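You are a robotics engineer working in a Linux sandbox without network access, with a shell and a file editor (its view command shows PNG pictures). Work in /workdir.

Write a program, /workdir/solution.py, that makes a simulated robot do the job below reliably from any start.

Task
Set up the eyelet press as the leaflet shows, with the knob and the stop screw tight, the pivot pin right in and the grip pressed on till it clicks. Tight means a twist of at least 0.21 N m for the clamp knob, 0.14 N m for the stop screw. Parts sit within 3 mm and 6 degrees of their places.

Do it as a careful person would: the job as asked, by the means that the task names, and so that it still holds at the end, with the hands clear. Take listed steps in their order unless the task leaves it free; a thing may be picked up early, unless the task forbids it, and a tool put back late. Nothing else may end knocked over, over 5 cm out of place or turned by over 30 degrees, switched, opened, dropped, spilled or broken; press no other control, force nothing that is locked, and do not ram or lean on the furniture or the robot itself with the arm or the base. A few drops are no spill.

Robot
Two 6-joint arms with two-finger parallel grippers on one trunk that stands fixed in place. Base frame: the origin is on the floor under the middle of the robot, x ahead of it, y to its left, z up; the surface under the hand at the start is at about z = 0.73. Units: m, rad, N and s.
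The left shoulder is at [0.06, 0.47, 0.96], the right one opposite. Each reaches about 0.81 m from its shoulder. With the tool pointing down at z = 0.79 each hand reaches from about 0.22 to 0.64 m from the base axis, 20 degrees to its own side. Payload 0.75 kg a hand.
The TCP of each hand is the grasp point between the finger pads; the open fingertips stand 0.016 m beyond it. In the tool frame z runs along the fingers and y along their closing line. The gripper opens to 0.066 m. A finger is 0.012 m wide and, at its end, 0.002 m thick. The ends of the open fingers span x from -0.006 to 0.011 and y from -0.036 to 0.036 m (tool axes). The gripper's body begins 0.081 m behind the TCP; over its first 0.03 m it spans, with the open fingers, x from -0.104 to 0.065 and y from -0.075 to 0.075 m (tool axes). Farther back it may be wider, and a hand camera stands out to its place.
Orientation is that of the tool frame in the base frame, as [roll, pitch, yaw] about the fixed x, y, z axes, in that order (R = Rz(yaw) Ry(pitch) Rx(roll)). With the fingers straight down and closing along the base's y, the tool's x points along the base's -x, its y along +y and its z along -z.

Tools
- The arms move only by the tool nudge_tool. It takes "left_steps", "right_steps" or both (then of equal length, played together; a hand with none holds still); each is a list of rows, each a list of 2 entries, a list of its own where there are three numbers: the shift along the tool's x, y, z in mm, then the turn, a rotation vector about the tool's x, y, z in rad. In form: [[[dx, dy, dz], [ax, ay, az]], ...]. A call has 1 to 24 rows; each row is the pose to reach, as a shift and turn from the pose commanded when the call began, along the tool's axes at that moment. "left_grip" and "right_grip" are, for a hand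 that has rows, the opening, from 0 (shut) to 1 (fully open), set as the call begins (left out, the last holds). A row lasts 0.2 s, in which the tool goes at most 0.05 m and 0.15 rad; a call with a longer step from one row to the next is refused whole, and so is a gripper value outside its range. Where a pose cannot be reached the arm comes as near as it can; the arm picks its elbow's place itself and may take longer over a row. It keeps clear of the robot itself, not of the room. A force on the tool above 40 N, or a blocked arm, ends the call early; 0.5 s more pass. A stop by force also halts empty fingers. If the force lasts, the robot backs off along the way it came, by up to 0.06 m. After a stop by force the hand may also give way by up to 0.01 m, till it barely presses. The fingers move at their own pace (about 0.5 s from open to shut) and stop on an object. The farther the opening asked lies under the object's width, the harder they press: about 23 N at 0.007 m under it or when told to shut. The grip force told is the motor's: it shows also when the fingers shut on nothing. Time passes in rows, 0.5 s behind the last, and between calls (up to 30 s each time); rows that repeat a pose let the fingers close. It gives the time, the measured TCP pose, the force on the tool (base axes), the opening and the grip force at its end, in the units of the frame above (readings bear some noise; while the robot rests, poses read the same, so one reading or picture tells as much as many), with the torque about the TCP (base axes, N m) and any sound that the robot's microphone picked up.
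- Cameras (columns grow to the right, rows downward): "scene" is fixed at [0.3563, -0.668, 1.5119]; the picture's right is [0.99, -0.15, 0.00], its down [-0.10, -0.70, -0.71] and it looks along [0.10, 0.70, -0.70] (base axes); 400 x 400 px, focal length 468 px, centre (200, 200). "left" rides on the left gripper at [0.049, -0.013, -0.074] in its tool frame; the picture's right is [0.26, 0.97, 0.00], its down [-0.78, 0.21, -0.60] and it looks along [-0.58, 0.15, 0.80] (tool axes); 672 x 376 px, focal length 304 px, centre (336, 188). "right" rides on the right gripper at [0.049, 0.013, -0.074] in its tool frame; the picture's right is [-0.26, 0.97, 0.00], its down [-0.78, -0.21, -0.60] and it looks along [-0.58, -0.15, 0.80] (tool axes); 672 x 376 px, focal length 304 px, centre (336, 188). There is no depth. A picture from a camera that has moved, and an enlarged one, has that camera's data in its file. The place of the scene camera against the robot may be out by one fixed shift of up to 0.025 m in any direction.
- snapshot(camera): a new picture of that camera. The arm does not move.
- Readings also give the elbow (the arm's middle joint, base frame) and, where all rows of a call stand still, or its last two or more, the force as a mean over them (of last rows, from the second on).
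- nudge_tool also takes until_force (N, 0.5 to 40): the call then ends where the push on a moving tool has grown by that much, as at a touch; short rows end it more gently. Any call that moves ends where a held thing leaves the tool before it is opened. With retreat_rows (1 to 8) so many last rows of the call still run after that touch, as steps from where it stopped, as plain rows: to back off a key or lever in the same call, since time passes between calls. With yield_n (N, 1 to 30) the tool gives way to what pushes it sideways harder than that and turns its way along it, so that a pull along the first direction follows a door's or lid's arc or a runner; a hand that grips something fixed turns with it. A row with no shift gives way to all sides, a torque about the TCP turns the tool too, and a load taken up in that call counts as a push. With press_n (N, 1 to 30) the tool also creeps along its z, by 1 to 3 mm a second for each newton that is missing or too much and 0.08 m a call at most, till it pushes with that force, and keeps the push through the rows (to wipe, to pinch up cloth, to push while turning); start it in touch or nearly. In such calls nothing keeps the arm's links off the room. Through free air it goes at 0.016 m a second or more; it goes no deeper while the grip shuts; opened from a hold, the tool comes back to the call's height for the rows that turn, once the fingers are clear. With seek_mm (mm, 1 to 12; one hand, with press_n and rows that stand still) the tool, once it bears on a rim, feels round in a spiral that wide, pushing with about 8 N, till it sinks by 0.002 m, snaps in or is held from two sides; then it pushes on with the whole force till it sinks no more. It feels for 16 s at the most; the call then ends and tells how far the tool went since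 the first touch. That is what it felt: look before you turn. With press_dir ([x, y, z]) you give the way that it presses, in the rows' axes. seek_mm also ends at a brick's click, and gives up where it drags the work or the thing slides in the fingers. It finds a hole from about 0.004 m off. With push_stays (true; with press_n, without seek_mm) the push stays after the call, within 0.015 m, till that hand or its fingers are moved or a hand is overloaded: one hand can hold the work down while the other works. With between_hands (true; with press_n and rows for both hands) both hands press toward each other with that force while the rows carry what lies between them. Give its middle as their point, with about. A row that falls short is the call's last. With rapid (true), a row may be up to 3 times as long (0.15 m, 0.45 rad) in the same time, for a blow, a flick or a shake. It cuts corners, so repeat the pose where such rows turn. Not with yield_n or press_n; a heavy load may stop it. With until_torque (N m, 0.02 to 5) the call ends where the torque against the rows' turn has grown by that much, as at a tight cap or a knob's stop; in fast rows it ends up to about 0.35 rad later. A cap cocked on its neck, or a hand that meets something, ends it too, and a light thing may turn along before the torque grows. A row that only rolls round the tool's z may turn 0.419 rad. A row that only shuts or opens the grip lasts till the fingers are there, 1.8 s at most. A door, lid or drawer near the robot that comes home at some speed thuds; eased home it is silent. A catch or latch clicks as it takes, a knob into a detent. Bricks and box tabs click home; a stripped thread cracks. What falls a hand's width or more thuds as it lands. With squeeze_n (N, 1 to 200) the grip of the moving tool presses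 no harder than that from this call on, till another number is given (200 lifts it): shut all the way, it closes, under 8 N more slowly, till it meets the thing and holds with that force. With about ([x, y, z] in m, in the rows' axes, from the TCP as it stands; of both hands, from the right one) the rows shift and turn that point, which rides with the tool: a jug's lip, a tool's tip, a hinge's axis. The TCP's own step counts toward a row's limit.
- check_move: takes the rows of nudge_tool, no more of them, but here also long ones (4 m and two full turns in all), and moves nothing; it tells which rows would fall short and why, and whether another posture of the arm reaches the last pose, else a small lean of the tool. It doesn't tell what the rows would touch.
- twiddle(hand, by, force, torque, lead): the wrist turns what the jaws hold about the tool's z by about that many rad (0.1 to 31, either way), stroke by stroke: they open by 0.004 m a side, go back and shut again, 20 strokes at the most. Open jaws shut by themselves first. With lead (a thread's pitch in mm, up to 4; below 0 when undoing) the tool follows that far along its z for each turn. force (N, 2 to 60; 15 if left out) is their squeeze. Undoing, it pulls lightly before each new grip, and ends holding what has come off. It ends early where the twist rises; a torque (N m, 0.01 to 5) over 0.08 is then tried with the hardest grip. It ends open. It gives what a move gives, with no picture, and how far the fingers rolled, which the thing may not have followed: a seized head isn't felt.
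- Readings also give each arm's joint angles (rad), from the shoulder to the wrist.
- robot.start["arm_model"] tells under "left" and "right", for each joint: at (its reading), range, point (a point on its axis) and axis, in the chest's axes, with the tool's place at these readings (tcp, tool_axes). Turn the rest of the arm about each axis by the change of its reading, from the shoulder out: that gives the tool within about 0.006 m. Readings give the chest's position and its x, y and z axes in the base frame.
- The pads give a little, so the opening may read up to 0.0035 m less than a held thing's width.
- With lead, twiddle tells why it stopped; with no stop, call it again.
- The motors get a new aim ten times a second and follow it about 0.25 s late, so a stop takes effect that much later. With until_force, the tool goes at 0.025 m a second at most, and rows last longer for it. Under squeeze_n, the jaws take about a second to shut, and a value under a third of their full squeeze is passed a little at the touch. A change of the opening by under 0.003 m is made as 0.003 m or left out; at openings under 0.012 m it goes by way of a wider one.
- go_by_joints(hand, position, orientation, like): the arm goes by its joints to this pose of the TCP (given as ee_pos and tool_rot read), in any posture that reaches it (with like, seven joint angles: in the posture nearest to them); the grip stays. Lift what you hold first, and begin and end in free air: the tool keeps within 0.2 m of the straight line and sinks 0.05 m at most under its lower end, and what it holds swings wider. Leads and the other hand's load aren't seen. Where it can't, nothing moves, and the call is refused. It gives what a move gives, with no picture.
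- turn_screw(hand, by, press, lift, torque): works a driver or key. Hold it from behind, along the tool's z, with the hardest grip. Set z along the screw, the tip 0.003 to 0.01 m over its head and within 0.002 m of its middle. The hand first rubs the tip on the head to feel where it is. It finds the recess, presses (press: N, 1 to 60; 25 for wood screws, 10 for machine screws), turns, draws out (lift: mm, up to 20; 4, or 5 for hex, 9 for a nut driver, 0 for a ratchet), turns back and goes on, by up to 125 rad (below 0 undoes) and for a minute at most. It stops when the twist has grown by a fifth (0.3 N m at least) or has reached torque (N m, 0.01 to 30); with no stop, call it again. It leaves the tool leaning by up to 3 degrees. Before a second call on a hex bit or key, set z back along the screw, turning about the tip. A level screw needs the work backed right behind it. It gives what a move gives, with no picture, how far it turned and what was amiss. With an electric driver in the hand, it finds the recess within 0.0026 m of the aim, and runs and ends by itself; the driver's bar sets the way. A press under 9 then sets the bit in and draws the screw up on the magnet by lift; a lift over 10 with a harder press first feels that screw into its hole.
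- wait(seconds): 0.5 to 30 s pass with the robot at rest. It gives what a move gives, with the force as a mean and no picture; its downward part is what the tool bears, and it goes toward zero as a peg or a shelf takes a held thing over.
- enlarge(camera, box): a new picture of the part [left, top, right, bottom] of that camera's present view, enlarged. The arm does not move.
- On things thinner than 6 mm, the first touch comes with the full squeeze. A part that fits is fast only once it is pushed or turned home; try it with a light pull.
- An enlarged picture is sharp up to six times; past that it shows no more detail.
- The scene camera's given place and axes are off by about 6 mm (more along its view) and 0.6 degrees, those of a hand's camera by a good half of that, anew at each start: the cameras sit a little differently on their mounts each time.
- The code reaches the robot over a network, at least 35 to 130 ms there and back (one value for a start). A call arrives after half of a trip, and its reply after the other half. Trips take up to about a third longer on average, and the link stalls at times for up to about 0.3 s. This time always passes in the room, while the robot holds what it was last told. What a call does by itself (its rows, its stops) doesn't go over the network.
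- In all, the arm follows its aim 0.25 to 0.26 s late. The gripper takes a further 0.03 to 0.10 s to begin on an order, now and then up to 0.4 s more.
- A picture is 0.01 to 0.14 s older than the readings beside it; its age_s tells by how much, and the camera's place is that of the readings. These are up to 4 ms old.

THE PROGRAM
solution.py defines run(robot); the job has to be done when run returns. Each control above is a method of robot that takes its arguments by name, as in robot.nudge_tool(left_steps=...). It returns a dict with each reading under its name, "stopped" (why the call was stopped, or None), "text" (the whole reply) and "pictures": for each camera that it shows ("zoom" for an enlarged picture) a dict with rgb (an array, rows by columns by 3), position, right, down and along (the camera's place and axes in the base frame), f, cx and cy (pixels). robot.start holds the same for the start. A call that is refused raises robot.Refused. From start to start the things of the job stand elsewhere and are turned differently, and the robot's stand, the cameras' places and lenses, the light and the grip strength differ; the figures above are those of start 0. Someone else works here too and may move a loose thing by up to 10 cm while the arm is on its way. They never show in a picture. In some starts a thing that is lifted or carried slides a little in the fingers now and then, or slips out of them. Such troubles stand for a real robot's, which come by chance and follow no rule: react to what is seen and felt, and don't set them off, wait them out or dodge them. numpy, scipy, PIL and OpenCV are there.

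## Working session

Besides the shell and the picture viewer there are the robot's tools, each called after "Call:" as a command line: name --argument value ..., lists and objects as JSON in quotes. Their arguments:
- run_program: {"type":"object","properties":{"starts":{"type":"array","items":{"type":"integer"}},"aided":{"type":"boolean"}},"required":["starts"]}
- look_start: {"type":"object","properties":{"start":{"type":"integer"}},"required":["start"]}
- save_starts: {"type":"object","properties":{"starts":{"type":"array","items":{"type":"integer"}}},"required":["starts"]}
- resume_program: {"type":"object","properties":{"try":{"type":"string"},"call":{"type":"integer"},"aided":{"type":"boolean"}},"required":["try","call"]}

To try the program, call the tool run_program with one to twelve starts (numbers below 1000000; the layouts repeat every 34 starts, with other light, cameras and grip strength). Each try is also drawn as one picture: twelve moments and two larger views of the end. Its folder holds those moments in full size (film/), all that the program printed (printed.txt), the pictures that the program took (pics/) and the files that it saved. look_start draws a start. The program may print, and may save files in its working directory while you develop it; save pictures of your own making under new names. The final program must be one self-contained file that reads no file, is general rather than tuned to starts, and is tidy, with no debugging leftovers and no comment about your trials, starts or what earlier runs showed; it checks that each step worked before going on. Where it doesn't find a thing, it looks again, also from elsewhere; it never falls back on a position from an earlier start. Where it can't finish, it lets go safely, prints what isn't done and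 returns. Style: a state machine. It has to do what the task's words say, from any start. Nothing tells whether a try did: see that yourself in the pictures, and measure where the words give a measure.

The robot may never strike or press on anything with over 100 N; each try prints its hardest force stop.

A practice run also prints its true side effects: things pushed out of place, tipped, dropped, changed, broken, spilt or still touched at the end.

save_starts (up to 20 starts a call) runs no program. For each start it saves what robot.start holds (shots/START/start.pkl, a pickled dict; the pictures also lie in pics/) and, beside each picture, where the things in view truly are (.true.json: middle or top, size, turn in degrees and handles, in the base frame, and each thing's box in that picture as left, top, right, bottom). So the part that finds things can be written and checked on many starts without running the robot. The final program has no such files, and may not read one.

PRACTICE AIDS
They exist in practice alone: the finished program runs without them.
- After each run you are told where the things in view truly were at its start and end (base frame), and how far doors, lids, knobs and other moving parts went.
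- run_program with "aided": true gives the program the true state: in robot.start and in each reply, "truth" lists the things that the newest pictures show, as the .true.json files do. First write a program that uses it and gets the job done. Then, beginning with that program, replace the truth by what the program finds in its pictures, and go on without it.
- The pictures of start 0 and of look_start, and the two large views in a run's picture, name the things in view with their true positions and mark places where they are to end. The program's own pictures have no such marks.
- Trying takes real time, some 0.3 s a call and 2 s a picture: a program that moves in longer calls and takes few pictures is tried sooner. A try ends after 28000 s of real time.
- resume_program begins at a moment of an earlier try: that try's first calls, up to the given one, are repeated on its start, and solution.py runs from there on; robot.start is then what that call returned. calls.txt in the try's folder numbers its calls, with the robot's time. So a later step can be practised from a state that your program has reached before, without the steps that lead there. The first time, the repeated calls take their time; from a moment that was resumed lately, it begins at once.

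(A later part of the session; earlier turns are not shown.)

View /workdir/pics/m83b.png

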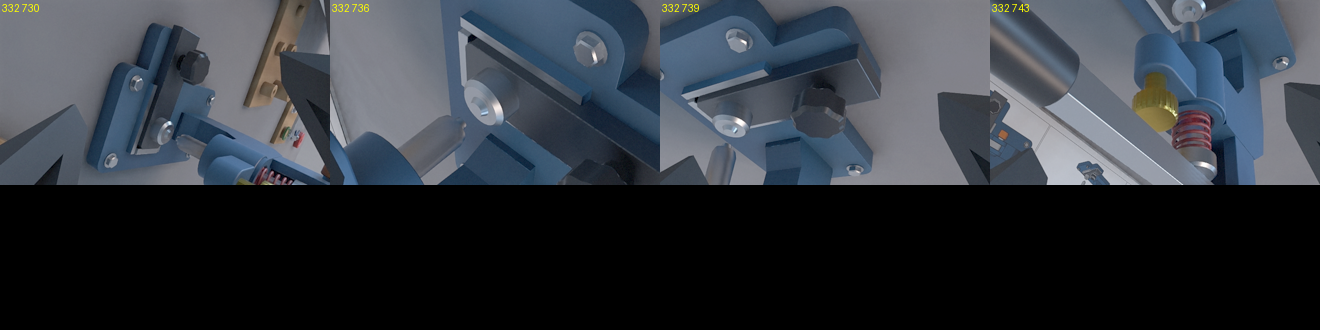

